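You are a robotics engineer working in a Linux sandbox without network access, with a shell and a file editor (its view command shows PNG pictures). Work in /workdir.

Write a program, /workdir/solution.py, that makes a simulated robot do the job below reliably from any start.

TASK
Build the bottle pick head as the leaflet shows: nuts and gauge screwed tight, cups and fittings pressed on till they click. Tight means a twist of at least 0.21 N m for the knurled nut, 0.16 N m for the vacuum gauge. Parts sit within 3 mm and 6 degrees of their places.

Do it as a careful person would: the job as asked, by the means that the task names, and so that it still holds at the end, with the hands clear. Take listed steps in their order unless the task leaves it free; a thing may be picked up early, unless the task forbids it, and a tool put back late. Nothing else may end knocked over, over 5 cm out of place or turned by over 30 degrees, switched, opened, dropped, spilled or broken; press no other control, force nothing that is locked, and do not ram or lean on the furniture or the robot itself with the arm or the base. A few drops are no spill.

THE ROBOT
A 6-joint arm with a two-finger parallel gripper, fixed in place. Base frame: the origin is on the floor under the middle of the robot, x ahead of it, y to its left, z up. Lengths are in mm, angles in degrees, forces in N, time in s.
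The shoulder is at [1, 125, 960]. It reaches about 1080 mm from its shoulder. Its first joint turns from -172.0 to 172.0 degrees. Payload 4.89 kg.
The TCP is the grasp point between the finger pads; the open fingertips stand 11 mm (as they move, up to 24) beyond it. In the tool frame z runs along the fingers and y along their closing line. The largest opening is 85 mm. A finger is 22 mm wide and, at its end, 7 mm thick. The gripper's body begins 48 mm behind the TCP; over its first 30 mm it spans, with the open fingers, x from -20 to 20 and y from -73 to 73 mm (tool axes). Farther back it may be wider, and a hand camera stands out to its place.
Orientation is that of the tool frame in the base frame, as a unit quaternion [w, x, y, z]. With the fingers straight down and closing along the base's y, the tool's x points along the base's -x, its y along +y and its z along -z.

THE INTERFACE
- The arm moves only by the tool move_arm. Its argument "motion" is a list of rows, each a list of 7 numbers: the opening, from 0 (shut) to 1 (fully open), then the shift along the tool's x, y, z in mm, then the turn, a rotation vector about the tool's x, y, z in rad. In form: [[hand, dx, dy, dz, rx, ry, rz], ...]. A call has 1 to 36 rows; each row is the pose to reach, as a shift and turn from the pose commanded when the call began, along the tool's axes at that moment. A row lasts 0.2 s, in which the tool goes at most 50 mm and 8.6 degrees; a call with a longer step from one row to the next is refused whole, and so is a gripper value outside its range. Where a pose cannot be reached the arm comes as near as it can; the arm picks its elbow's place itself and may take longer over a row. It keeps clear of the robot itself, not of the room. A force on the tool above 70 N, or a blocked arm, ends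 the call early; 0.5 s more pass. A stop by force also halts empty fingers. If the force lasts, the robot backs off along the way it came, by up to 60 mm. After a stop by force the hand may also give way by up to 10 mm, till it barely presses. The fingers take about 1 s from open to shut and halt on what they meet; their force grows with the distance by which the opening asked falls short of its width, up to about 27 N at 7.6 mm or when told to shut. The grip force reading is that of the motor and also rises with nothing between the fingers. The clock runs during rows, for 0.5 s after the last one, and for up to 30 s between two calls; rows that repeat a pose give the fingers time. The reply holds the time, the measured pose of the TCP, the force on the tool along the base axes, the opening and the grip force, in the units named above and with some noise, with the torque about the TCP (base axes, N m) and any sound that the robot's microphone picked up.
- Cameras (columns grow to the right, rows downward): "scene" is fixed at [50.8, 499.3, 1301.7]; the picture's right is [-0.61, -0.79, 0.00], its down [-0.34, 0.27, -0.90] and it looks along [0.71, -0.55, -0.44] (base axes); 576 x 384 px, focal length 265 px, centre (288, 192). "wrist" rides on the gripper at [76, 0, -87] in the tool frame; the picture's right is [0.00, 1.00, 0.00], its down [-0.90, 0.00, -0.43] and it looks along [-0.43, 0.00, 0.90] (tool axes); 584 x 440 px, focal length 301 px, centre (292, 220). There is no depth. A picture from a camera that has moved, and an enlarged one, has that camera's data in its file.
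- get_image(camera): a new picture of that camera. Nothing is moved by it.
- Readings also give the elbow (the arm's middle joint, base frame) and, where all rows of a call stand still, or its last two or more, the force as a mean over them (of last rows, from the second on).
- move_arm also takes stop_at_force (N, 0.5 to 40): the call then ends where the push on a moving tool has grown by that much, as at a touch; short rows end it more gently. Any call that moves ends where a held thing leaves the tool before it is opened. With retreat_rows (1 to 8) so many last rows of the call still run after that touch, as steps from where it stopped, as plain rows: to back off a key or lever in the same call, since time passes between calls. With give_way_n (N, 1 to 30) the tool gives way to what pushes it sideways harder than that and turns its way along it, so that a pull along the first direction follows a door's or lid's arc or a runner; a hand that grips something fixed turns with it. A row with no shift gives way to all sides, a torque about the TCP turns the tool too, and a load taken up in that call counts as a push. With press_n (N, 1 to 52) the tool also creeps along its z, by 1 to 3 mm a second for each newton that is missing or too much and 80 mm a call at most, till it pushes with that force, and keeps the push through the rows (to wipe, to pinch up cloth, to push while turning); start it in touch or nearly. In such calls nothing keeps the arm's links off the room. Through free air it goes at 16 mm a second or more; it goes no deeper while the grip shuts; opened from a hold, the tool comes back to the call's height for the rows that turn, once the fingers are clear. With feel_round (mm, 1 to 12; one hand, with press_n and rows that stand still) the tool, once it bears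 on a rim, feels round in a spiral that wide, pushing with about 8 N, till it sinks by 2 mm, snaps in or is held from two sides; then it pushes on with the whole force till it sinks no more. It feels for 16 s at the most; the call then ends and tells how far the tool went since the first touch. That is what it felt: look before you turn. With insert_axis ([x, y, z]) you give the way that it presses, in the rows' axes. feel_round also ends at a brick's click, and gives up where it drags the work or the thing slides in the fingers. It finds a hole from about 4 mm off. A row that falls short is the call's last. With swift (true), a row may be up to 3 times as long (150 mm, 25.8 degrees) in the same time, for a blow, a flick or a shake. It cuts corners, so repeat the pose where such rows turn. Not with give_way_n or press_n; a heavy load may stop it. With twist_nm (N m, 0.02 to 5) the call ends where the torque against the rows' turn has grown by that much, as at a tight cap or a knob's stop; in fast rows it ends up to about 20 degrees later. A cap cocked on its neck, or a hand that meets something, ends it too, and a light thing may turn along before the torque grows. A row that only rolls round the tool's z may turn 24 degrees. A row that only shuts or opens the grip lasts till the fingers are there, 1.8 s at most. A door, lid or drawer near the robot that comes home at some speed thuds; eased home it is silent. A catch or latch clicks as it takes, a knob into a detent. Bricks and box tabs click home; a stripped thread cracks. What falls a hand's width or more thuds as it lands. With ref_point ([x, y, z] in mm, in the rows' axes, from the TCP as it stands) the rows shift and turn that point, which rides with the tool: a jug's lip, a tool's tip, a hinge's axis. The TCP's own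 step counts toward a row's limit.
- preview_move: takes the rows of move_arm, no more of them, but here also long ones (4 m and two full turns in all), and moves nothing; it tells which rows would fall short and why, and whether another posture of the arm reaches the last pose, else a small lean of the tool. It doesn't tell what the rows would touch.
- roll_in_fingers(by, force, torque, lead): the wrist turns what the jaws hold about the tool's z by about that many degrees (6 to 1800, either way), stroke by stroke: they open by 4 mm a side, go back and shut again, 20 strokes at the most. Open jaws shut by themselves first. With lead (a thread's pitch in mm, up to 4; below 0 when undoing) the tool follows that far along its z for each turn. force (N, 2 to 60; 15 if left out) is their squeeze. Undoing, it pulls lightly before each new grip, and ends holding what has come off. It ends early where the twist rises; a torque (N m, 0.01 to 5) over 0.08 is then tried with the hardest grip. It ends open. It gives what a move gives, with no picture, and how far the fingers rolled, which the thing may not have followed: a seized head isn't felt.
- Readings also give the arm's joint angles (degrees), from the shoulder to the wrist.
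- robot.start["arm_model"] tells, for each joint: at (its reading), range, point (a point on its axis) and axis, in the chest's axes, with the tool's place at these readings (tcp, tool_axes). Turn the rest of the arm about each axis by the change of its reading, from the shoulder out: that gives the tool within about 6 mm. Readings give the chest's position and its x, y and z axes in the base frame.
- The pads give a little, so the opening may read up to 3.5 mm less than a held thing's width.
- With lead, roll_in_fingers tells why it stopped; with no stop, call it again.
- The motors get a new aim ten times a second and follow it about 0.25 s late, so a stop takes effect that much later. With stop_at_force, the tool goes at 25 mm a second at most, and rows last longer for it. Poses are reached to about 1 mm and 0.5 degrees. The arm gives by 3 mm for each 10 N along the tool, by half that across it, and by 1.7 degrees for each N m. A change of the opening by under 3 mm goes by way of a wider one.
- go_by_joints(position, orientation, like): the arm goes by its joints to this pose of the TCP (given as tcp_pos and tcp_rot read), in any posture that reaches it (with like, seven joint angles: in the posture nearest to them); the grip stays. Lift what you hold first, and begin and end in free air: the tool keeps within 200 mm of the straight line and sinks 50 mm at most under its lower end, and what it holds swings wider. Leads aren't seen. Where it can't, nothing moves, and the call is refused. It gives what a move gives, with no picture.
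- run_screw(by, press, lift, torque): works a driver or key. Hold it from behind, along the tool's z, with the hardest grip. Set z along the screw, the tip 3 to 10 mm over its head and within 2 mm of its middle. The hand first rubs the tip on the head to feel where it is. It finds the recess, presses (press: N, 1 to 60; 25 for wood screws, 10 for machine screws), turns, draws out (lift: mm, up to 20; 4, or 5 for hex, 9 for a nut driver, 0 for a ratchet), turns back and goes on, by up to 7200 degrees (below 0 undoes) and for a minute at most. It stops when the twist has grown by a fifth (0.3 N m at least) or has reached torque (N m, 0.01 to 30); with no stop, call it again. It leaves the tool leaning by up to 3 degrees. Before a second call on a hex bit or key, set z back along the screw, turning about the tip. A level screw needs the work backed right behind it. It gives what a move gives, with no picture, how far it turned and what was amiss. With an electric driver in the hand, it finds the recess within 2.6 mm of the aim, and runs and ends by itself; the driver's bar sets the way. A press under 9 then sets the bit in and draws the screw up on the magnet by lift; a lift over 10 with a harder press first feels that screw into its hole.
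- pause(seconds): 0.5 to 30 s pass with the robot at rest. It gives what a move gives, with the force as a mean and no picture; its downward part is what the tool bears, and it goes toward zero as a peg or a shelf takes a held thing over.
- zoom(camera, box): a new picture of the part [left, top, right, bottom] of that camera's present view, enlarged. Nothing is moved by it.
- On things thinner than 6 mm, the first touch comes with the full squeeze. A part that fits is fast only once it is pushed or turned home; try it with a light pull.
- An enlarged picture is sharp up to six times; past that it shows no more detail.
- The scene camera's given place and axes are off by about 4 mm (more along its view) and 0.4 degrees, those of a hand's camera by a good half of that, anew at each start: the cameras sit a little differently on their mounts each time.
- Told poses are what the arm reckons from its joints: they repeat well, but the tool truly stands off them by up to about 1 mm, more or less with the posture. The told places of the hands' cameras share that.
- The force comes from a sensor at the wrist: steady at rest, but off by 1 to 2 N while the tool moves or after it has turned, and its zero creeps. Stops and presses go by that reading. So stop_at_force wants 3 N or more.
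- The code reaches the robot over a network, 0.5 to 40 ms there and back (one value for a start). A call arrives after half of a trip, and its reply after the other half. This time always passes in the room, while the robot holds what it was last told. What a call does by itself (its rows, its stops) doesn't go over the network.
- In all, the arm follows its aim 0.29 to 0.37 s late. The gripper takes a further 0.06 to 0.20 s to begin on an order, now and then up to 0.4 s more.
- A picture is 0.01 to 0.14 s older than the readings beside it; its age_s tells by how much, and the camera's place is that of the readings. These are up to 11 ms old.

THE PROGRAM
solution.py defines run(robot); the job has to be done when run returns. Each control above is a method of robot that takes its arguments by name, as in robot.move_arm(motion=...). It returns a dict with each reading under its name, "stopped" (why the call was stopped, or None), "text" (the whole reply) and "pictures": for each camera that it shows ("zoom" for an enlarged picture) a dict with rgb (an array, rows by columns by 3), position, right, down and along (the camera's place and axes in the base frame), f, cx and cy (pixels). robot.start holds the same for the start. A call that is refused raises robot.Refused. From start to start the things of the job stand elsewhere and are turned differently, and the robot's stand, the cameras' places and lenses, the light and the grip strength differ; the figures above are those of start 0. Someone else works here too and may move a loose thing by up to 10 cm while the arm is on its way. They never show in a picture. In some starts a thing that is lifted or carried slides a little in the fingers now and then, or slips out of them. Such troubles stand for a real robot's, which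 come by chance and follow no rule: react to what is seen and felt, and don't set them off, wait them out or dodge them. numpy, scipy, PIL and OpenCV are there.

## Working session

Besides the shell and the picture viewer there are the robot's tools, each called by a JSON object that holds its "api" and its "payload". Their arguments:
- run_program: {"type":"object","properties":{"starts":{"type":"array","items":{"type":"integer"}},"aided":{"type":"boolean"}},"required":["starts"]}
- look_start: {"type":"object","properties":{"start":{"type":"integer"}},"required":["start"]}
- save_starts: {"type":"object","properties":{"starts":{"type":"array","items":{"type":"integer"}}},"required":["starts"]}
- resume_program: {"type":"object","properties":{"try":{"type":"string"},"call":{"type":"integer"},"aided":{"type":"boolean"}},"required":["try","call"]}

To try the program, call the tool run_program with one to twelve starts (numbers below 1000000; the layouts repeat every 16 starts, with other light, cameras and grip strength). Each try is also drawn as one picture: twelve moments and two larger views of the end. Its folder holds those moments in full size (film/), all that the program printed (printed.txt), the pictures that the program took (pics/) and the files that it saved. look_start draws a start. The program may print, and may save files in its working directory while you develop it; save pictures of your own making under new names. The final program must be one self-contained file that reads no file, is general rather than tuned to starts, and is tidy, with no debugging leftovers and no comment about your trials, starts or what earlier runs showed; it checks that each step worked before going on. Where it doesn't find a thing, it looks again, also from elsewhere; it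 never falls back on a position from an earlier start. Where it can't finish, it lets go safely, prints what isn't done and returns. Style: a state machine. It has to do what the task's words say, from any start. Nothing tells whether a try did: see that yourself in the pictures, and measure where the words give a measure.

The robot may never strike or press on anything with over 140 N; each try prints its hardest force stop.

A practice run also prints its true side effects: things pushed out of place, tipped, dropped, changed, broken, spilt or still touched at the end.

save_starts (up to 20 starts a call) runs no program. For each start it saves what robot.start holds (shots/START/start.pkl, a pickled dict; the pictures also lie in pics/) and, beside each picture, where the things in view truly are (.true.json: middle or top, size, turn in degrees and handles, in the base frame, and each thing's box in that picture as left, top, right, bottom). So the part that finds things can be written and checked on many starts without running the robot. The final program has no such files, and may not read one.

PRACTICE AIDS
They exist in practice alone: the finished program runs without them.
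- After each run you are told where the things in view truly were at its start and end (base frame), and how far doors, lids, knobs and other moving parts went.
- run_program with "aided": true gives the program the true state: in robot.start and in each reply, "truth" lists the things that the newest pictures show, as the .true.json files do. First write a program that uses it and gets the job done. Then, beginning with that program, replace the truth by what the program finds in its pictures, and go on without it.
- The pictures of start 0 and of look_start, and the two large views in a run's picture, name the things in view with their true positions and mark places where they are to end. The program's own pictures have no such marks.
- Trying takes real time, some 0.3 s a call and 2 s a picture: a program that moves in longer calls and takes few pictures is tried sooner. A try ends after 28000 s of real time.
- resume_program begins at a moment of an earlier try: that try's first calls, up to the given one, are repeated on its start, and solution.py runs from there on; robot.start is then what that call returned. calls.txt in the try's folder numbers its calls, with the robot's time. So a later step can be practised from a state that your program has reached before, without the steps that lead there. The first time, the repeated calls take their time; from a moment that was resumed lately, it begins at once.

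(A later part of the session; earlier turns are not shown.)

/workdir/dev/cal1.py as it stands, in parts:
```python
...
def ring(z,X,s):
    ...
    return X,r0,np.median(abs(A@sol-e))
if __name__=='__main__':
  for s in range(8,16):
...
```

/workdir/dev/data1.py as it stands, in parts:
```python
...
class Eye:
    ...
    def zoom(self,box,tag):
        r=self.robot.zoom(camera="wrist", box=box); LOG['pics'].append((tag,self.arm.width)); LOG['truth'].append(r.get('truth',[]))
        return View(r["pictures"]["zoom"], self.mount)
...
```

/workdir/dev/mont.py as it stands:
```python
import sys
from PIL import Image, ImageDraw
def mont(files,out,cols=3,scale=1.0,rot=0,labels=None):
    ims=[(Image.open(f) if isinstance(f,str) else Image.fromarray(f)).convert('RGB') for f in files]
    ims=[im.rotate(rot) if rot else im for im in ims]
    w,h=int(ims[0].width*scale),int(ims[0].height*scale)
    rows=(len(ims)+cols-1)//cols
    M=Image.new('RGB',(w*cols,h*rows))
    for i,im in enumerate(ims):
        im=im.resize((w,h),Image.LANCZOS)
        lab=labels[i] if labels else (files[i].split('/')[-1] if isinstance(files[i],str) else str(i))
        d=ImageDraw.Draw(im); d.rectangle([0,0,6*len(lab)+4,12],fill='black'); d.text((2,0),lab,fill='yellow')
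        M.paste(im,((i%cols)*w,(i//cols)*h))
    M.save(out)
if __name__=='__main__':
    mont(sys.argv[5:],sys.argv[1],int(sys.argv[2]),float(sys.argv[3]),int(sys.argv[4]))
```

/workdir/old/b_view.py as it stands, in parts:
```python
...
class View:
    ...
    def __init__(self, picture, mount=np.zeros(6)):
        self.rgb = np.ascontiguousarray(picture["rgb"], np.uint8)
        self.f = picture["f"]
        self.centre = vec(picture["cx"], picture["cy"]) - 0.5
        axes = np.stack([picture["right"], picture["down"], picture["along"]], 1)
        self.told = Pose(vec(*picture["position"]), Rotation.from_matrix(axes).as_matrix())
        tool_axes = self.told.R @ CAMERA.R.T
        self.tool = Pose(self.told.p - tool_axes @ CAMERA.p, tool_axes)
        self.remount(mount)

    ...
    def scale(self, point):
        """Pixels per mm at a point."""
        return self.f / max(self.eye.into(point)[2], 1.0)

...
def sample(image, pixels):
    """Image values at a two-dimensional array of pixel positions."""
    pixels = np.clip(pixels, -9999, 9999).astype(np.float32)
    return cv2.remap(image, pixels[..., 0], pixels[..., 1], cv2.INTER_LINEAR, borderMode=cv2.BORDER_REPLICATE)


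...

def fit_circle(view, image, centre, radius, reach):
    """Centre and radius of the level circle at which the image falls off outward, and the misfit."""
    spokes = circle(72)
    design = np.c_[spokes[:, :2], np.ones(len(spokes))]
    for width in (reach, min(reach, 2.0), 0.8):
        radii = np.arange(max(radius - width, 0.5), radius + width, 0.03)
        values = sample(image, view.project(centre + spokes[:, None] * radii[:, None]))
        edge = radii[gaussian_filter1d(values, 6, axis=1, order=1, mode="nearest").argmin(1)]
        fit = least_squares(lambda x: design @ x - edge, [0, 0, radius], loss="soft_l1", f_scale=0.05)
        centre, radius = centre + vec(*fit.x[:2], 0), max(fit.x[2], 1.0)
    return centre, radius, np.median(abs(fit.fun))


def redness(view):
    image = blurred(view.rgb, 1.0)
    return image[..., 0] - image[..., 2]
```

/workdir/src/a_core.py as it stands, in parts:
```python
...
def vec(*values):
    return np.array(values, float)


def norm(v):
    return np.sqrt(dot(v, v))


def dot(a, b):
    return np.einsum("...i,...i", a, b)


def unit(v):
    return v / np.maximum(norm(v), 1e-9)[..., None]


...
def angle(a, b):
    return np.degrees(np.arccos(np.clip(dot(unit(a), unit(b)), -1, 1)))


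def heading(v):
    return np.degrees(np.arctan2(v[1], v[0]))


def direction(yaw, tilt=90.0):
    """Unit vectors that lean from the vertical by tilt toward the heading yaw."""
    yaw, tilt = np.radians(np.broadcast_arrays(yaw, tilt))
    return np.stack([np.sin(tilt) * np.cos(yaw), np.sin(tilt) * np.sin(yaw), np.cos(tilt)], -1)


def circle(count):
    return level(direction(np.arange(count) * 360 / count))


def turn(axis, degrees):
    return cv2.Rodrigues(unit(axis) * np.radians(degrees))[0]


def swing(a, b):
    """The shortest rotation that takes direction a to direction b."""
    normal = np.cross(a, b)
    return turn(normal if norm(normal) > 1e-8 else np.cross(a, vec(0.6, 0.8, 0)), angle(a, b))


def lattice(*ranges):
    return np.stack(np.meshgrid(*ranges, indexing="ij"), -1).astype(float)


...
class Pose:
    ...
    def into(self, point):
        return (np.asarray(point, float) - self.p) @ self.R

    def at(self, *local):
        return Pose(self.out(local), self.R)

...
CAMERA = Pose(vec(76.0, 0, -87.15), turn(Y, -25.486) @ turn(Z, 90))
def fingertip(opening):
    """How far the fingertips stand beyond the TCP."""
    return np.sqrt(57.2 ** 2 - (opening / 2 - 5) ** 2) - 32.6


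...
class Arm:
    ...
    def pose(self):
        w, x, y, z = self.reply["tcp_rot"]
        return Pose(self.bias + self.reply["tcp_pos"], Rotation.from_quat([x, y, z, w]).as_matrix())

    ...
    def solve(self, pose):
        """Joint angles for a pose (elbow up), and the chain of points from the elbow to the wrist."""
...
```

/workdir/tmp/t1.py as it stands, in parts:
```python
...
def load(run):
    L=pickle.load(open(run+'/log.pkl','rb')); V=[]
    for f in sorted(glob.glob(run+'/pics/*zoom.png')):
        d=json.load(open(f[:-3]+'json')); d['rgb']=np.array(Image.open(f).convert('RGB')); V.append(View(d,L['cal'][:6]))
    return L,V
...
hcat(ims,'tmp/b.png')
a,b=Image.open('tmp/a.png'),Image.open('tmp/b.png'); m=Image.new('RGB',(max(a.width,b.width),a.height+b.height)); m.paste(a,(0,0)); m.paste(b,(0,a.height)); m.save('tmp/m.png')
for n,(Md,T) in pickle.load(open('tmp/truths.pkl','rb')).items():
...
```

```bash
cd /workdir && cat > src/b_shapes.py <<'E'


# ------------------------------------------------------------------ solids

@dataclass
class Solid:
    """A box, or a cylinder round its third axis."""
    pose: Pose
    half: np.ndarray
    round: bool = False

    def skin(self, spacing):
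        """Points all over the surface."""
        ticks = [np.linspace(-1, 1, int(2 * h / spacing) + 2) for h in self.half]
        points = lattice(*ticks).reshape(-1, 3)
        points = points[abs(points).max(1) > 0.999]
        if self.round:
            points[:, :2] = unit(points[:, :2]) * abs(points[:, :2]).max(1, keepdims=True)
        return self.pose.out(points * self.half)


def box(frame, *spans):
    low, high = np.sort(np.array(spans, float)).T
    return Solid(frame.at(*(low + high) / 2), (high - low) / 2)


def post(frame, radius, low, high):
    return Solid(frame.at(0, 0, (low + high) / 2), vec(radius, radius, (high - low) / 2), True)


class Solids:
    """Several solids, packed to give many distances at once."""

    def __init__(self, solids):
        self.solids = list(solids)
        self.axes = np.array([s.pose.R for s in self.solids], np.float32)
        self.offsets = np.array([[s.pose.p @ s.pose.R] for s in self.solids], np.float32)
        self.halves = np.array([[s.half] for s in self.solids], np.float32)
        self.round = np.array([s.round for s in self.solids])

    def distances(self, points):
        """Signed distances, one row for each solid."""
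        local = abs(np.reshape(points, (-1, 3)).astype(np.float32) @ self.axes - self.offsets)
        local[self.round, :, 0] = norm(local[self.round, :, :2])
        local[self.round, :, 1] = 0
        x, y, z = beyond = np.moveaxis(local - self.halves, -1, 0)
        return np.sqrt(np.square(np.maximum(beyond, 0)).sum(0)) + np.minimum(np.maximum(np.maximum(x, y), z), 0)

    def gap(self, points):
        """Signed distance of each point from the nearest solid."""
        return self.distances(points).min(0).reshape(np.shape(points)[:-1])

    def near(self, points, reach):
        far = self.distances(points).min(1)
        return Solids(s for s, d in zip(self.solids, far) if d <= max(reach, far.min()))


@lru_cache(None)
def gripper(opening):
    """The solids of the gripper in the tool frame; the last one is the camera."""
    tool, tip, inner = Pose(np.zeros(3)), fingertip(opening), opening / 2
    solids = []
    for side in (tool, Pose(tool.p, turn(Z, 180))):
        finger = side.at(0, inner, tip)
        solids += [box(finger, (-11, 11), (0, 7.5), (-38, 0)), box(finger, (-7.5, 7.5), (7, 14.5), (-40, -7)),
                   box(finger, (-13.5, 13.5), (2, 22), (-54, -39)), box(finger, (-13.5, 13.5), (16, 32), (-57, -45))]
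        hinge = vec(0, 62 + opening / 17, -69 - opening / 4.25)
        for a, b, half_width in ((vec(0, inner + 26, tip - 51), hinge, 7), (vec(0, 30, -88), hinge, 7),
                                 (vec(0, inner + 8, tip - 46), vec(0, 13, -78), 18)):
            link = side @ Pose((a + b) / 2, swing(Z, a - b))
            solids.append(Solid(link, vec(half_width, 6, norm(a - b) / 2 + 5)))
    return solids + [box(tool, (-20, 20), (-20, 20), (-80, -48)), box(tool, (-32, 32), (-42, 42), (-102, -76)),
                     post(tool, 40, -150, -102), box(tool, (-56, -30), (-13, 13), (-120, -84)),
                     box(tool, (40, 98), (-14, 14), (-117, -82))]


@lru_cache(None)
def gripper_skin(opening, spacing):
    return np.vstack([s.skin(spacing if s.pose.p[2] > -15 else 1.7 * spacing) for s in gripper(opening)])


# ------------------------------------------------------------------ things

OUTLINE_POINTS = 96


def spread(*arrays):
    """OUTLINE_POINTS evenly chosen rows of each array."""
    return [a[np.linspace(0, len(a) - 1, OUTLINE_POINTS).round().astype(int)] for a in arrays]


@dataclass(eq=False)
class Turned:
    """A kind of part that is round about its axis; its pose is that of its middle, upright as when fitted."""
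    name: str
    count: int
    colour: str
    profile: list     # (radius, height) round the half section
    coloured: tuple   # heights between which it shows its colour
    zone: tuple       # heights between which the pads may hold it
    width: float      # its width there
    rests: tuple      # tilts at which it lies still on a table
    reversible: bool = False

    @cached_property
    def height(self):
        return max(z for _, z in self.profile)

    @cached_property
    def section(self):
        return np.array(self.profile, float) - [0, self.height / 2]

    @cached_property
    def size(self):
        return norm(self.section).max()

    def solids(self, pose):
        walls = zip(self.section, self.section[1:])
        return [post(pose, max(a[0], b[0]), a[1], b[1]) for a, b in walls if b[1] > a[1]]

    @cached_property
    def skin(self):
        walls = zip(self.section, self.section[1:])
        rings = np.vstack([np.linspace(a, b, int(norm(b - a) / 7) + 2) for a, b in walls if b[1] > a[1]])
        return np.vstack([r * circle(16) + z * Z for r, z in np.unique(rings, axis=0)])

    def first_hits(self, points, sight, steps):
        """The height at which each ray, followed through the steps along sight, first meets the part."""
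        plan = np.zeros((2000, 500), np.uint8)
        cv2.fillPoly(plan, [np.round(self.section * 20 + [0, 1000]).astype(np.int32)], 1)
        trail = points[:, None] + steps[:, None] * sight
        rows, columns = np.clip(trail[..., 2] * 20 + 1000, 0, 1999), np.clip(norm(trail[..., :2]) * 20, 0, 499)
        inside = cv2.erode(plan, np.ones((5, 5)))[rows.astype(int), columns.astype(int)] > 0
        return np.where(inside.any(1), trail[np.arange(len(points)), inside.argmax(1), 2] + self.height / 2, np.nan)

    @lru_cache(None)
    def aspect(self, slope):
        """Edges as seen from an angle to the axis: points, directions, and points inside and outside."""
        sight, points, tangents = direction(0, np.clip(slope, 1, 179)), [], []
        for a, b in zip(self.section, np.roll(self.section, -1, 0)):
            spokes, normal = circle(int(7 * a[0]) + 1), unit(b - a)[::-1] * [1, -1]
            if a[0] > 0:
                points.append(a[0] * spokes + a[1] * Z)
                tangents.append(np.cross(Z, spokes))
            if normal[0] * sight[0] > abs(normal[1] * sight[2]):
                yaw = np.degrees(np.arccos(-normal[1] * sight[2] / (normal[0] * sight[0])))
                for spoke in direction([yaw, -yaw]):
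                    points.append(np.linspace(a, b, int(1.6 * norm(b - a)) + 2)[1:-1] @ [spoke, Z])
                    tangents.append(np.tile(unit(b - a) @ [spoke, Z], (len(points[-1]), 1)))
        points, tangents = np.vstack(points), np.vstack(tangents)
        shown = np.isnan(self.first_hits(points, sight, np.arange(0.5, 60, 0.5)))
        points, tangents = points[shown], tangents[shown]
        beside = points + vec(1.3, -1.3)[:, None, None] * unit(np.cross(tangents, sight))
        hits = self.first_hits(beside.reshape(-1, 3), sight, np.arange(60, -60, -0.5)).reshape(2, -1)
        painted = (hits >= self.coloured[0]) & (hits <= self.coloured[1])
        used = np.isnan(hits).any(0) | (self.colour != "gold")
        inner = beside[painted if painted.any() else ~np.isnan(hits)]
        return np.array(spread(points[used], tangents[used], inner, beside[np.isnan(hits)]), np.float32)

    def outline(self, places, axes, stride):
        """For poses in a camera's frame, the aspects in that camera's axes."""
        axis, sight = axes[:, :, 2], unit(-places)
        side = unit(np.cross(axis, sight + 1e-5))
        slopes, index = np.unique(np.round(angle(axis, sight) / 6).astype(int) * 6, return_inverse=True)
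        aspects = np.array([self.aspect(slope)[:, ::stride] for slope in slopes.tolist()])
        return aspects[index] @ np.stack([np.cross(side, axis), side, axis], 1).astype(np.float32)[:, None]


@dataclass(eq=False)
class Plate:
    """A kind of flat thing; its pose is that of its middle, with the second axis along its length."""
    name: str
    colour: str
    half: np.ndarray
    holes: list = ()   # (u, v, radius)
    pins: list = ()    # (u, v, radius, height)
    count: int = 1
    reversible: bool = True

    @cached_property
    def height(self):
        return 2 * self.half[2]

    @cached_property
    def width(self):
        return 2 * self.half[0]

    @cached_property
    def size(self):
        return norm(self.half)

    def solids(self, pose):
        return [Solid(pose, self.half)] + [post(pose.at(u, v, self.half[2]), r, 0, h) for u, v, r, h in self.pins]

    @cached_property
    def skin(self):
        return Solid(Pose(np.zeros(3)), self.half).skin(10)

    @cached_property
    def aspect(self):
        corners = self.half * [[1, 1, 1], [-1, 1, 1], [-1, -1, 1], [1, -1, 1]]
        sides = list(zip(corners, np.roll(corners, -1, 0)))
        points = [np.linspace(a, b, int(2 * norm(b - a) ** 0.5))[1:-1] for a, b in sides]
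        tangents = [np.tile(unit(line[1] - line[0]), (len(line), 1)) for line in points]
        rim, inward = np.vstack(points), np.cross(Z, np.vstack(tangents))
        points += [vec(u, v, self.half[2]) + r * circle(12) for u, v, r in self.holes]
        tangents += [np.cross(Z, circle(12))] * len(self.holes)
        return np.array(spread(np.vstack(points), np.vstack(tangents), rim + 4 * inward, rim - 14 * inward), np.float32)

    def outline(self, places, axes, stride):
        return self.aspect[:, ::stride] @ axes.transpose(0, 2, 1).astype(np.float32)[:, None]


@dataclass(eq=False)
class Thing:
    kind: object
    pose: Pose
    score: float = 0.0

    @property
    def solids(self):
        return self.kind.solids(self.pose)

    @property
    def skin(self):
        return self.pose.out(self.kind.skin)

    @property
    def tilt(self):
        return angle(self.pose.axis, Z)


STEM_PLACES, STUD_PLACES, PORT_SPACING, ROW, TABLE = (78, 26, -26, -78), (140, -140), 170, 50, -52

SLEEVE = Turned("spacer sleeve", 2, "dark", [(4.5, 0), (10, 0), (10, 28), (4.5, 28)],
                (0, 28), (0, 28), 20, (0, 90), True)
SPRING = Turned("coil spring", 4, "gold", [(0, 0), (8, 0), (8, 25), (0, 25)], (0, 25), (0, 25), 16, (0, 90), True)
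STEM = Turned("cup stem", 4, "steel",
              [(0, 0), (3.5, 0), (4.75, 1.5), (4.75, 43), (9, 43), (9, 50), (6, 50), (6, 81.5), (5, 83.5),
               (3.8, 83.5), (3.8, 90), (2.3, 92), (0, 92)], (0, 92), (50, 81.5), 12, (90,))
NUT = Turned("knurled nut", 2, "dark", [(4.2, 0), (8, 0), (8, 4), (13.8, 4), (13.8, 14), (4.2, 14)],
             (0, 14), (4, 14), 27.5, (0, 90, 180))
CUP = Turned("suction cup", 4, "red",
             [(4, 0), (7.4, 0), (7.4, 10), (15.6, 14.7), (11.3, 18.5), (15.6, 22.2), (11.2, 25.3), (16.6, 29.5),
              (2.9, 26)], (0, 30), (14, 29.5), 32.5, (0, 58, 88, 180))
RED_FITTING, BLUE_FITTING = (
    Turned(colour + " air fitting", 1, colour,
           [(0, 0), (3.3, 0), (4.75, 1.5), (4.75, 11), (9, 11), (9, 16.5), (8.4, 16.5), (8.4, 36), (2.9, 36),
            (2.9, 20), (0, 20)], (17, 36), (16.5, 36), 17, (0, 90, 180)) for colour in ("red", "blue"))
GAUGE = Turned("vacuum gauge", 1, "dark",
               [(0, 0), (3.3, 0), (4.75, 1.5), (4.75, 8), (8, 8), (8, 21), (17, 21), (20, 23), (20, 38), (18, 38),
                (0, 38)], (21, 37), (23, 38), 40, (0, 54, 90, 180))
PARTS = (SLEEVE, SPRING, STEM, NUT, CUP, RED_FITTING, BLUE_FITTING, GAUGE)

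BAR = Plate("keeper bar", "blue", vec(14, 160, 4),
            [(0, v, 6.5) for v in STEM_PLACES] + [(0, v, 4.5) for v in STUD_PLACES])
STEM_BOARD = Plate("stem board", "white", vec(85, 105, 9), [(60, v, 5.2) for v in STEM_PLACES],
                   [(u, v, 5, 8) for u in (-58, 0) for v in STEM_PLACES])
CUP_BOARD = Plate("cup board", "white", vec(88, 100, 9), [(u, 70, 5.2) for u in (-60, 0, 60)],
                  [(u, v, 4, 8) for u in (-35, 35) for v in (0, -65)])
LEAFLET = Plate("leaflet", "white", vec(148, 210, 1))


def manifold_solids(frame):
    """The manifold and the table under it; the frame's origin is the gauge port, its second axis points to blue."""
    return ([box(frame, (-400, 600), (-900, 900), (TABLE - 200, TABLE)), box(frame, (-22, 75), (-165, 165), (-30, 0)),
             box(frame, (-34, 86), (-90, 90), (TABLE, TABLE + 8)), post(frame.at(26, 0, 0), 45, TABLE, -30)]
            + [post(frame.at(u, v, 0), 8, TABLE, TABLE + 15) for u in (-22, 74) for v in (-76, 76)]
            + [post(frame.at(ROW, v, 0), 4, 0, 48) for v in STUD_PLACES])


def rest_solids(bar):
    """The wooden rest, from the pose of the bar that lies on it."""
    return [box(bar.at(0, v, 0), (-24, 24), (-5, 5), (-16, -4)) for v in (-105, 105)] + [
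        box(bar, (-5, 5), (-105, 105), (-16, -12))]
E
cat > src/c_vision.py <<'E'


# ---------------------------------------------------------------- pictures

EDGE_DIRECTIONS = 8


def sample(image, pixels):
    """Image values at a two-dimensional array of pixel positions."""
    pixels = np.clip(pixels, -9999, 9999).astype(np.float32)
    return cv2.remap(image, pixels[..., 0], pixels[..., 1], cv2.INTER_LINEAR, borderMode=cv2.BORDER_REPLICATE)


def blurred(image, sigma):
    return cv2.GaussianBlur(image.astype(np.float32), (0, 0), sigma)


def ramp(value, low, high):
    return np.clip((value - low) / (high - low), 0, 1)


def disc(radius):
    return cv2.getStructuringElement(cv2.MORPH_ELLIPSE, (2 * int(radius) + 1,) * 2)


class Edges:
    """The sharp edge points of an image, and the nearest of them for each pixel and direction."""

    def __init__(self, image, least_noise):
        smooth = blurred(image, 1.0)
        gx, gy = (np.atleast_3d(cv2.Sobel(smooth, -1, *order, scale=0.125)) for order in ((1, 0), (0, 1)))
        xx, yy, xy = dot(gx, gx), dot(gy, gy), dot(gx, gy)
        slant, size = np.arctan2(2 * xy, xx - yy) / 2, np.sqrt((xx + yy + np.hypot(xx - yy, 2 * xy)) / 2)
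        noise = max(np.percentile(size[::4, ::4], 35), least_noise)
        pixels = lattice(*map(np.arange, size.shape))[..., ::-1].astype(np.float32)
        normal = np.stack([np.cos(slant), np.sin(slant)], -1)
        far_before, before, after, far_after = (sample(size, pixels + k * normal) for k in (-3.5, -1, 1, 3.5))
        rise = size - np.minimum(far_before, far_after)
        keep = (size > before) & (size >= after) & (rise > 2.2 * noise) & (rise > 0.4 * size)
        shift = (before - after)[keep] / (before + after - 2 * size)[keep] / 2
        self.points = np.vstack([pixels[keep] + shift[:, None] * normal[keep], [[-999, -999]]]).astype(np.float32)
        self.strength = np.append(ramp(rise[keep] / noise, 1, 6), 0).astype(np.float32)
        self.nearest = np.empty((EDGE_DIRECTIONS, size.size), np.int32)
        for k in range(EDGE_DIRECTIONS):
            chosen = abs(np.cos(slant[keep] - k * np.pi / EDGE_DIRECTIONS)) < 0.36
            field_ = np.ones(size.shape, np.uint8)
            field_[keep] = ~chosen
            labels = cv2.distanceTransformWithLabels(field_, cv2.DIST_L2, 5, labelType=cv2.DIST_LABEL_PIXEL)[1]
            self.nearest[k] = np.append(-1, np.flatnonzero(chosen))[labels.ravel()]


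class View:
    """A picture of the wrist camera with its pose; screens are the boxes that may hide things in it."""

    def __init__(self, picture, mount, grey, opening, screens):
        self.rgb = np.ascontiguousarray(picture["rgb"], np.uint8)
        self.size = np.array(self.rgb.shape[1::-1])
        self.f, self.centre = picture["f"], vec(picture["cx"], picture["cy"]) - 0.5
        axes = np.stack([picture["right"], picture["down"], picture["along"]], 1)
        self.told = Pose(vec(*picture["position"]), Rotation.from_matrix(axes).as_matrix())
        self.tool = self.told @ CAMERA.inverse
        self.screens = list(screens) + [Solid(self.tool @ s.pose, s.half) for s in gripper(round(opening))[:-4]]
        self.grey, self.cache = grey, {}
        self.remount(mount)

    def remount(self, mount):
        self.eye = self.told @ Pose(mount[:3], cv2.Rodrigues(np.radians(mount[3:]))[0])

    def pixels(self, local):
        return self.centre.astype(local.dtype) + self.f * local[..., :2] / np.maximum(local[..., 2:], 1)

    def project(self, points):
        return self.pixels(self.eye.into(points))

    def scale(self, point):
        """Pixels per mm at a point."""
        return self.f / max(self.eye.into(point)[2], 1.0)

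    def inside(self, pixels, margin=0):
        middle = (self.size - 1) / 2
        u, v = (abs(pixels[..., k] - float(middle[k])) <= middle[k] - margin for k in (0, 1))
        return u & v

    @cached_property
    def depth(self):
        """For each pixel, the depth of the nearest screen."""
        width, height = self.size
        flat = (lattice(np.arange(0.5, height, 2), np.arange(0.5, width, 2))[..., ::-1] - self.centre) / self.f
        rays = np.dstack([flat, np.ones(flat.shape[:2])]).astype(np.float32)
        depth = np.full(flat.shape[:2], 9999, np.float32)
        for solid in self.screens:
            corners = np.clip(self.project(solid.skin(9999)), 0, self.size).astype(int) // 2
            (left, top), (right, bottom) = corners.min(0), corners.max(0) + 1
            local = rays[top:bottom, left:right] @ (self.eye.R.T @ solid.pose.R) + 1e-9
            middle, half = -solid.pose.into(self.eye.p) / local, solid.half / abs(local)
            enter, leave = (middle - half).max(-1), (middle + half).min(-1)
            patch = depth[top:bottom, left:right]
            patch[...] = np.where((enter < leave) & (enter > 0), np.minimum(patch, enter), patch)
        return cv2.resize(depth, (width, height), interpolation=cv2.INTER_NEAREST).ravel()

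    def locate(self, local):
        """For points in the camera's frame: their pixels, the indexes of these, and whether they are in sight."""
        pixels = self.pixels(local)
        inside = self.inside(pixels, 2)
        whole = (pixels + 0.5).astype(np.int32)
        index = (whole[..., 1] * self.size[0] + whole[..., 0]) * inside
        return pixels, index, inside & (local[..., 2] < self.depth[index] + 3.5)

    @cached_property
    def usual_scale(self):
        return self.f / min(np.percentile(self.depth[::97], 30), 450)

    def colour(self, name):
        """How much each pixel has a colour, from 0 to 1, taking the table as grey."""
        if name not in self.cache:
            r, g, b = cv2.split((blurred(self.rgb, 0.8) + 4) / (self.grey + 4).astype(np.float32))
            warm, yellow = (r - g) / (r + g), (g - b) / (g + b)
            self.cache[name] = {
                "red": lambda: ramp(warm, 0.18, 0.3),
                "blue": lambda: ramp((b - r) / (b + r), 0.1, 0.25),
                "dark": lambda: ramp(np.maximum(r, b), 0.75, 0.45),
                "white": lambda: ramp(g, 1.15, 1.4) * ramp(abs(warm) + abs(yellow), 0.3, 0.2),
                "steel": lambda: ramp(abs(warm) + abs(yellow), 0.3, 0.2),
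                "gold": lambda: self.coils(ramp(yellow, 0.1, 0.32) * ramp(warm, 0.28, 0.2), g),
            }[name]()
        return self.cache[name]

    def coils(self, gold, green):
        """Gold without the smooth areas of it, and with the gaps between a spring's turns filled."""
        scale, shade = self.usual_scale, np.log(green)
        detail = blurred(abs(shade - blurred(shade, max(scale, 1.5))), max(0.8 * scale, 1))
        return cv2.morphologyEx(gold * ramp(detail, 0.03, 0.06), cv2.MORPH_CLOSE, disc(3.5 * scale))

    def edges(self, colour):
        key = ("edges", colour == "gold")
        if key not in self.cache:
            self.cache[key] = Edges(self.colour(colour), 0.012) if colour == "gold" else Edges(self.rgb, 0.3)
        return self.cache[key]


# ---------------------------------------------------------- finding things

class Fit:
    """Poses of one kind of thing, compared with its outline in some views, all at once."""

    def __init__(self, kind, views, places, axes):
        self.kind, self.views = kind, views
        self.places, self.axes = np.array(places, float), np.array(axes, float)
        self.moved = np.zeros((len(self.places), 6))

    def matches(self, stride):
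        """For each view, the poses in it, their outlines and how far the picture's edges are from these."""
        for view in self.views:
            local = view.eye.into(self.places).astype(np.float32)
            shown = np.flatnonzero(view.inside(view.pixels(local), -0.5 * self.kind.size * view.usual_scale))
            for first in range(0, len(shown), 2000):
                which = shown[first:first + 2000]
                outline = self.kind.outline(local[which], view.eye.R.T @ self.axes[which], stride)
                points, tangents = outline[:, 0] + local[which, None], outline[:, 1]
                pixels, index, seen = view.locate(points)
                normals = np.cross(points, tangents)
                slant = np.arctan2(normals[..., 0], -normals[..., 1]) * (EDGE_DIRECTIONS / np.pi)
                edges = view.edges(self.kind.colour)
                nearest = edges.nearest[np.rint(slant).astype(np.int32) % EDGE_DIRECTIONS, index]
                gap, normals, mm = edges.points[nearest] - pixels, unit(normals), points[..., 2] / view.f
                off = dot(gap, normals[..., :2]) * mm
                far = np.maximum(abs(off), (norm(gap) - 1) * mm)
                yield view, which, outline, normals, off, far, seen, edges.strength[nearest]

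    def scores(self, tolerance, stride=1):
        """For each pose, the share of its outline that lies on edges, weighed by its colour."""
        sums = np.zeros((5, len(self.places)))
        for view, which, outline, _, _, far, seen, strength in self.matches(stride):
            _, index, clear = view.locate(outline[:, 2:] + view.eye.into(self.places[which, None, None]))
            colour = view.colour(self.kind.colour).ravel()[index] * clear
            sums[:, which] += np.mean([seen * strength * np.exp(-0.5 * (far / tolerance) ** 2), seen,
                                       colour[:, 0], colour[:, 1], clear[:, 0]], 2)
        matched, seen, inner, outer, clear = sums
        colour = (inner - (0.4 * outer if self.kind.colour != "steel" else 0)) / (clear + 0.01)
        return matched / (seen + 0.25) * (0.25 + 0.75 * ramp(colour, 0, 0.7))

    def keep(self, which):
        self.places, self.axes, self.moved = self.places[which], self.axes[which], self.moved[which]

    def keep_best(self, count, tolerance, stride, each):
        """Keeps the best poses, but only so many in each small square of the table."""
        order = np.argsort(-self.scores(tolerance, stride))
        squares = np.floor(self.places[order, :2] / 12) @ [1, 1000]
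        grouped = np.argsort(squares, kind="stable")
        rank = np.arange(len(order)) - np.searchsorted(squares[grouped], squares[grouped])
        self.keep(order[np.sort(grouped[rank < each])[:count]])

    def refine(self, tolerances, freedom, frame=np.eye(3), stride=1):
        """Draws the poses onto the edges; freedom is how far they may shift and turn along a frame's axes."""
        turned = np.kron(np.eye(2), frame)
        stiffness = turned @ np.diag(np.r_[freedom[:3], np.radians(freedom[3:])] ** -2.0) @ turned.T
        for tolerance in tolerances:
            system, pull = np.tile(stiffness, (len(self.places), 1, 1)), -self.moved @ stiffness
            for view, which, outline, normals, off, far, seen, strength in self.matches(stride):
                slopes = np.dstack([normals @ view.eye.R.T, np.cross(outline[:, 0], normals) @ view.eye.R.T])
                weight = 0.2 * stride * seen * strength / (tolerance + far ** 2 / tolerance) ** 2
                weighted = (slopes * weight[..., None]).transpose(0, 2, 1)
                system[which] += weighted @ slopes
                pull[which] += (weighted @ off[..., None])[..., 0]
            step = np.linalg.solve(system, pull[..., None])[..., 0]
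            self.moved += step
            self.places += step[:, :3]
            self.axes = Rotation.from_rotvec(step[:, 3:]).as_matrix() @ self.axes

    def things(self, tolerance):
        found = [Thing(self.kind, Pose(p, R), s) for p, R, s in zip(self.places, self.axes, self.scores(tolerance))]
        return sorted(found, key=lambda thing: -thing.score)


def likely_spots(kind, views, spots):
    """Those spots round which most views show edges of all directions, and the kind's colour."""
    votes, reach = np.zeros(len(spots)), min(kind.size, 0.75 * kind.width + 2)
    for view in views:
        pixels, index, seen = view.locate(view.eye.into(spots + Z * kind.width / 2))
        if seen.any():
            edges, radius = view.edges(kind.colour), reach * view.scale(spots[seen].mean(0))
            nearest = edges.nearest[:, index[seen]]
            ringed = (norm(edges.points[nearest] - pixels[seen]) < radius).sum(0) >= EDGE_DIRECTIONS - 1
            tinted = cv2.blur(view.colour(kind.colour), (int(1.4 * radius),) * 2).ravel()[index[seen]]
            votes[seen] += np.where(ringed & (tinted > (0.05 if kind is GAUGE else 0.25)), 1, -1)
    return spots[votes > 0]


def resting_axes(kind):
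    """Ways in which a part may stand, lie or lean."""
    tilts = set(kind.rests) | ({35, 145} if kind is NUT else {70, 110} if kind is STEM else set())
    axes = []
    for tilt in tilts:
        step = 360 if tilt % 180 == 0 else 360 / int(1.1 * kind.size + 4)
        axes += [turn(Z, yaw) @ turn(Y, tilt) for yaw in np.arange(0, 180 if kind.reversible else 360, step)]
    return np.array(axes)


def find_parts(kind, views, spots, tolerance, count=250):
    """The best poses of a kind of part that rests on one of the spots."""
    spots, axes = likely_spots(kind, views, spots), resting_axes(kind)
    if not len(spots):
        return []
    lifts = -(axes[:, 2] @ kind.skin.T).min(1)
    fit = Fit(kind, views, (spots[:, None] + lifts[:, None] * Z).reshape(-1, 3), np.tile(axes, (len(spots), 1, 1)))
    fit.keep_best(8 * count, 2.0, 6, 60)
    fit.refine((2.5, 1.8), (4, 4, 2, 15, 15, 15), stride=3)
    fit.keep_best(count, 1.0, 2, 12)
    fit.refine(np.geomspace(1.5, tolerance, 6), (6, 6, 2, 20, 20, 20))
    return fit.things(tolerance)


def distinct(things, taken=()):
    """The best of the things, without those that would share their room with a better one."""
    kept = []
    for thing in sorted(things, key=lambda thing: -thing.score):
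        core = thing.pose.out(np.vstack([0.75 * thing.kind.skin[::5], np.zeros(3)]))
        near = (other for other in [*taken, *kept] if norm(other.pose.p - thing.pose.p) < other.kind.size + thing.kind.size)
        if all(norm(other.pose.p - thing.pose.p) > 9 and Solids(other.solids).gap(core).min() > -0.5 for other in near):
            kept.append(thing)
    return kept
E
cat > dev/lib2.py <<'E'
exec(open('/workdir/dev/lib.py').read())
import json,time
def rawpics(run):
    out=[]
    for f in sorted(glob.glob(run+'/pics/*zoom.png'),key=lambda f:int(os.path.basename(f).split('_')[0])):
        d=json.load(open(f[:-3]+'json')); d['rgb']=np.array(Image.open(f).convert('RGB')); out.append(d)
    return out
def draw(v,things,k=1,gam=0.7,label=True):
    im=cv2.resize((255*(v.rgb/255.)**gam).astype(np.uint8),None,fx=k,fy=k,interpolation=cv2.INTER_CUBIC)
    for t in things:
        f=Fit(t.kind,[v],[t.pose.p],[t.pose.R])
        for view,which,outline,n,off,far,seen,st in f.matches(1):
            px=v.pixels(outline[0,0]+v.eye.into(t.pose.p))
            for p,fa,s in zip(px,far[0],seen[0]):
                cv2.circle(im,tuple(((p+.5)*k-.5).round().astype(int).tolist()),1 if v.scale(t.pose.p)*k>2.5 else 0,(0,0,255) if not s else (0,255,0) if fa<max(0.4,0.8/v.scale(t.pose.p)) else (255,0,255),-1)
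            if label: cv2.putText(im,'%s %.2f'%(t.kind.name.split()[-1][:3],t.score),tuple((px.max(0)*k).astype(int).tolist()),0,0.4,(255,255,0),1)
    return im
E
python - <<'E'
s=open('old/b_view.py').read()
open('tmp/ring.py','w').write(s[s.index('def fit_circle'):])
E
cat > tmp/t3.py <<'E'
exec(open('dev/lib2.py').read()); exec(open('tmp/ring.py').read())
def load(run):
    L=pickle.load(open(run+'/log.pkl','rb')); P=rawpics(run); x0=L['cal']; obs=[]
    for d,(tag,w) in zip(P,L['pics']):
        if tag not in('survey','find','cal'): continue
        v=View(d,x0[:6],None,85,[])
        for j in (0,1):
            C=x0[6+3*j:9+3*j]
            if v.inside(v.project(C),25):
                c,r,e=fit_circle(v,redness(v)*(2*j-1),C,13.9,6)
                if abs(r-13.9)<0.5 and e<0.25: obs.append((j,v,v.project(c),v.scale(C)))
    def res(x):
        o=[]
        for j,v,uv,s in obs:
            v.remount(x[:6]); o.append((v.project(x[6+3*j:9+3*j])-uv)/s*(1 if s>3 else 0.4))
        return np.r_[np.ravel(o),x[:3]*0.03,x[3:6]*0.4,(x[8]-x[11])*0.3]
    x=least_squares(res,x0).x
    b,r=x[6:9],x[9:12]; M=Pose((b+r)/2,turn(Z,heading(b-r)-90))
    grey=np.median(np.array([d['rgb'][::8,::8] for d,(tag,w) in zip(P,L['pics']) if tag=='survey']).reshape(-1,3),0)
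    V=[View(d,x[:6],grey,w,manifold_solids(M)[:3]) for d,(tag,w) in zip(P,L['pics'])]
    return L,V,M
if __name__=='__main__':
    L,V,M=load(sys.argv[1])
    S=[v for v,(tag,w) in zip(V,L['pics']) if tag=='survey']
    t=time.time(); [v.depth for v in S]; print('depth',time.time()-t)
    t=time.time(); print([len(v.edges('x').points) for v in S]); print('edges',time.time()-t)
    t=time.time(); print([len(v.edges('gold').points) for v in S]); print('edges',time.time()-t)
    spots=M.out(lattice(np.arange(-215,260,4),np.arange(-600,600,4),[TABLE,TABLE+18]).reshape(-1,3))
    allf=[]
    for k in PARTS:
        t=time.time(); n=len(likely_spots(k,S,spots)); t1=time.time()
        if n>4000: print(k.name,n); continue
        f=find_parts(k,S,spots,0.6); t2=time.time(); f=distinct(f); allf+=f
        print(k.name,n,len(resting_axes(k)),round(t1-t,1),round(t2-t1,1),round(time.time()-t2,1),[(round(float(q.score),2),q.pose.p.round().astype(int).tolist(),int(q.tilt)) for q in f[:k.count+2]])
E
python tmp/t3.py runs/019_start50
```

```text
depth 0.4220569133758545
[6761, 8093, 6730, 10132, 9340, 9962, 10404, 7864, 8981, 6865, 5418, 3649, 9187, 11396, 7945, 16094, 5175, 5296, 16771, 8882, 6009, 8141]
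edges 2.151752233505249
[380, 491, 17, 1189, 1085, 1221, 1390, 323, 721, 872, 105, 72, 954, 1468, 305, 1622, 89, 1, 2179, 913, 220, 620]
edges 1.9326817989349365
spacer sleeve 1146 12 0.4 2.0 0.0 [(0.72, [0, 947, 754], 1), (0.71, [37, 988, 755], 1), (0.47, [460, 593, 770], 95), (0.43, [454, 596, 751], 95)]
coil spring 509 11 0.2 1.8 0.0 [(0.48, [355, 709, 748], 85), (0.47, [277, 637, 748], 89), (0.44, [352, 561, 749], 86), (0.41, [387, 663, 753], 0), (0.41, [333, 581, 749], 86), (0.39, [451, 614, 753], 11)]
cup stem 6513
knurled nut 995 65 0.2 3.8 0.0 [(0.72, [-39, 861, 747], 2), (0.51, [241, 607, 753], 89), (0.37, [319, 739, 754], 89), (0.33, [458, 604, 755], 83)]
suction cup 764 58 0.4 2.8 0.0 [(0.63, [702, 362, 756], 179), (0.6, [396, 384, 755], 0), (0.6, [454, 294, 755], 1), (0.59, [302, 404, 755], 1), (0.2, [689, 350, 773], 52)]
red air fitting 628 27 0.2 1.8 0.0 [(0.38, [299, 552, 749], 88), (0.25, [697, 358, 756], 7), (0.19, [400, 377, 757], 4)]
blue air fitting 1011 27 0.4 2.2 0.0 [(0.6, [383, 510, 759], 1), (0.27, [145, 642, 752], 71), (0.22, [373, 437, 768], 83)]
vacuum gauge 6171
```

```bash
cd /workdir && cat > tmp/t4.py <<'E'
exec(open('tmp/t3.py').read().split("if __name")[0])
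L,V,M=load(sys.argv[1])
ims=[]
for i in map(int,sys.argv[2:]):
    v=V[i]; e=v.edges('x'); im=np.zeros_like(v.rgb); p=e.points[:-1].round().astype(int).clip(0,v.size-1); im[p[:,1],p[:,0]]=(255*e.strength[:-1,None])
    ims+=[v.rgb,im,(255*np.dstack([v.colour('gold'),v.colour('dark'),v.colour('white')])).astype(np.uint8)]
mont(ims,'tmp/m.png',3,0.9)
E
python tmp/t4.py runs/019_start50 16 23 48
```

```text
(no output)
```

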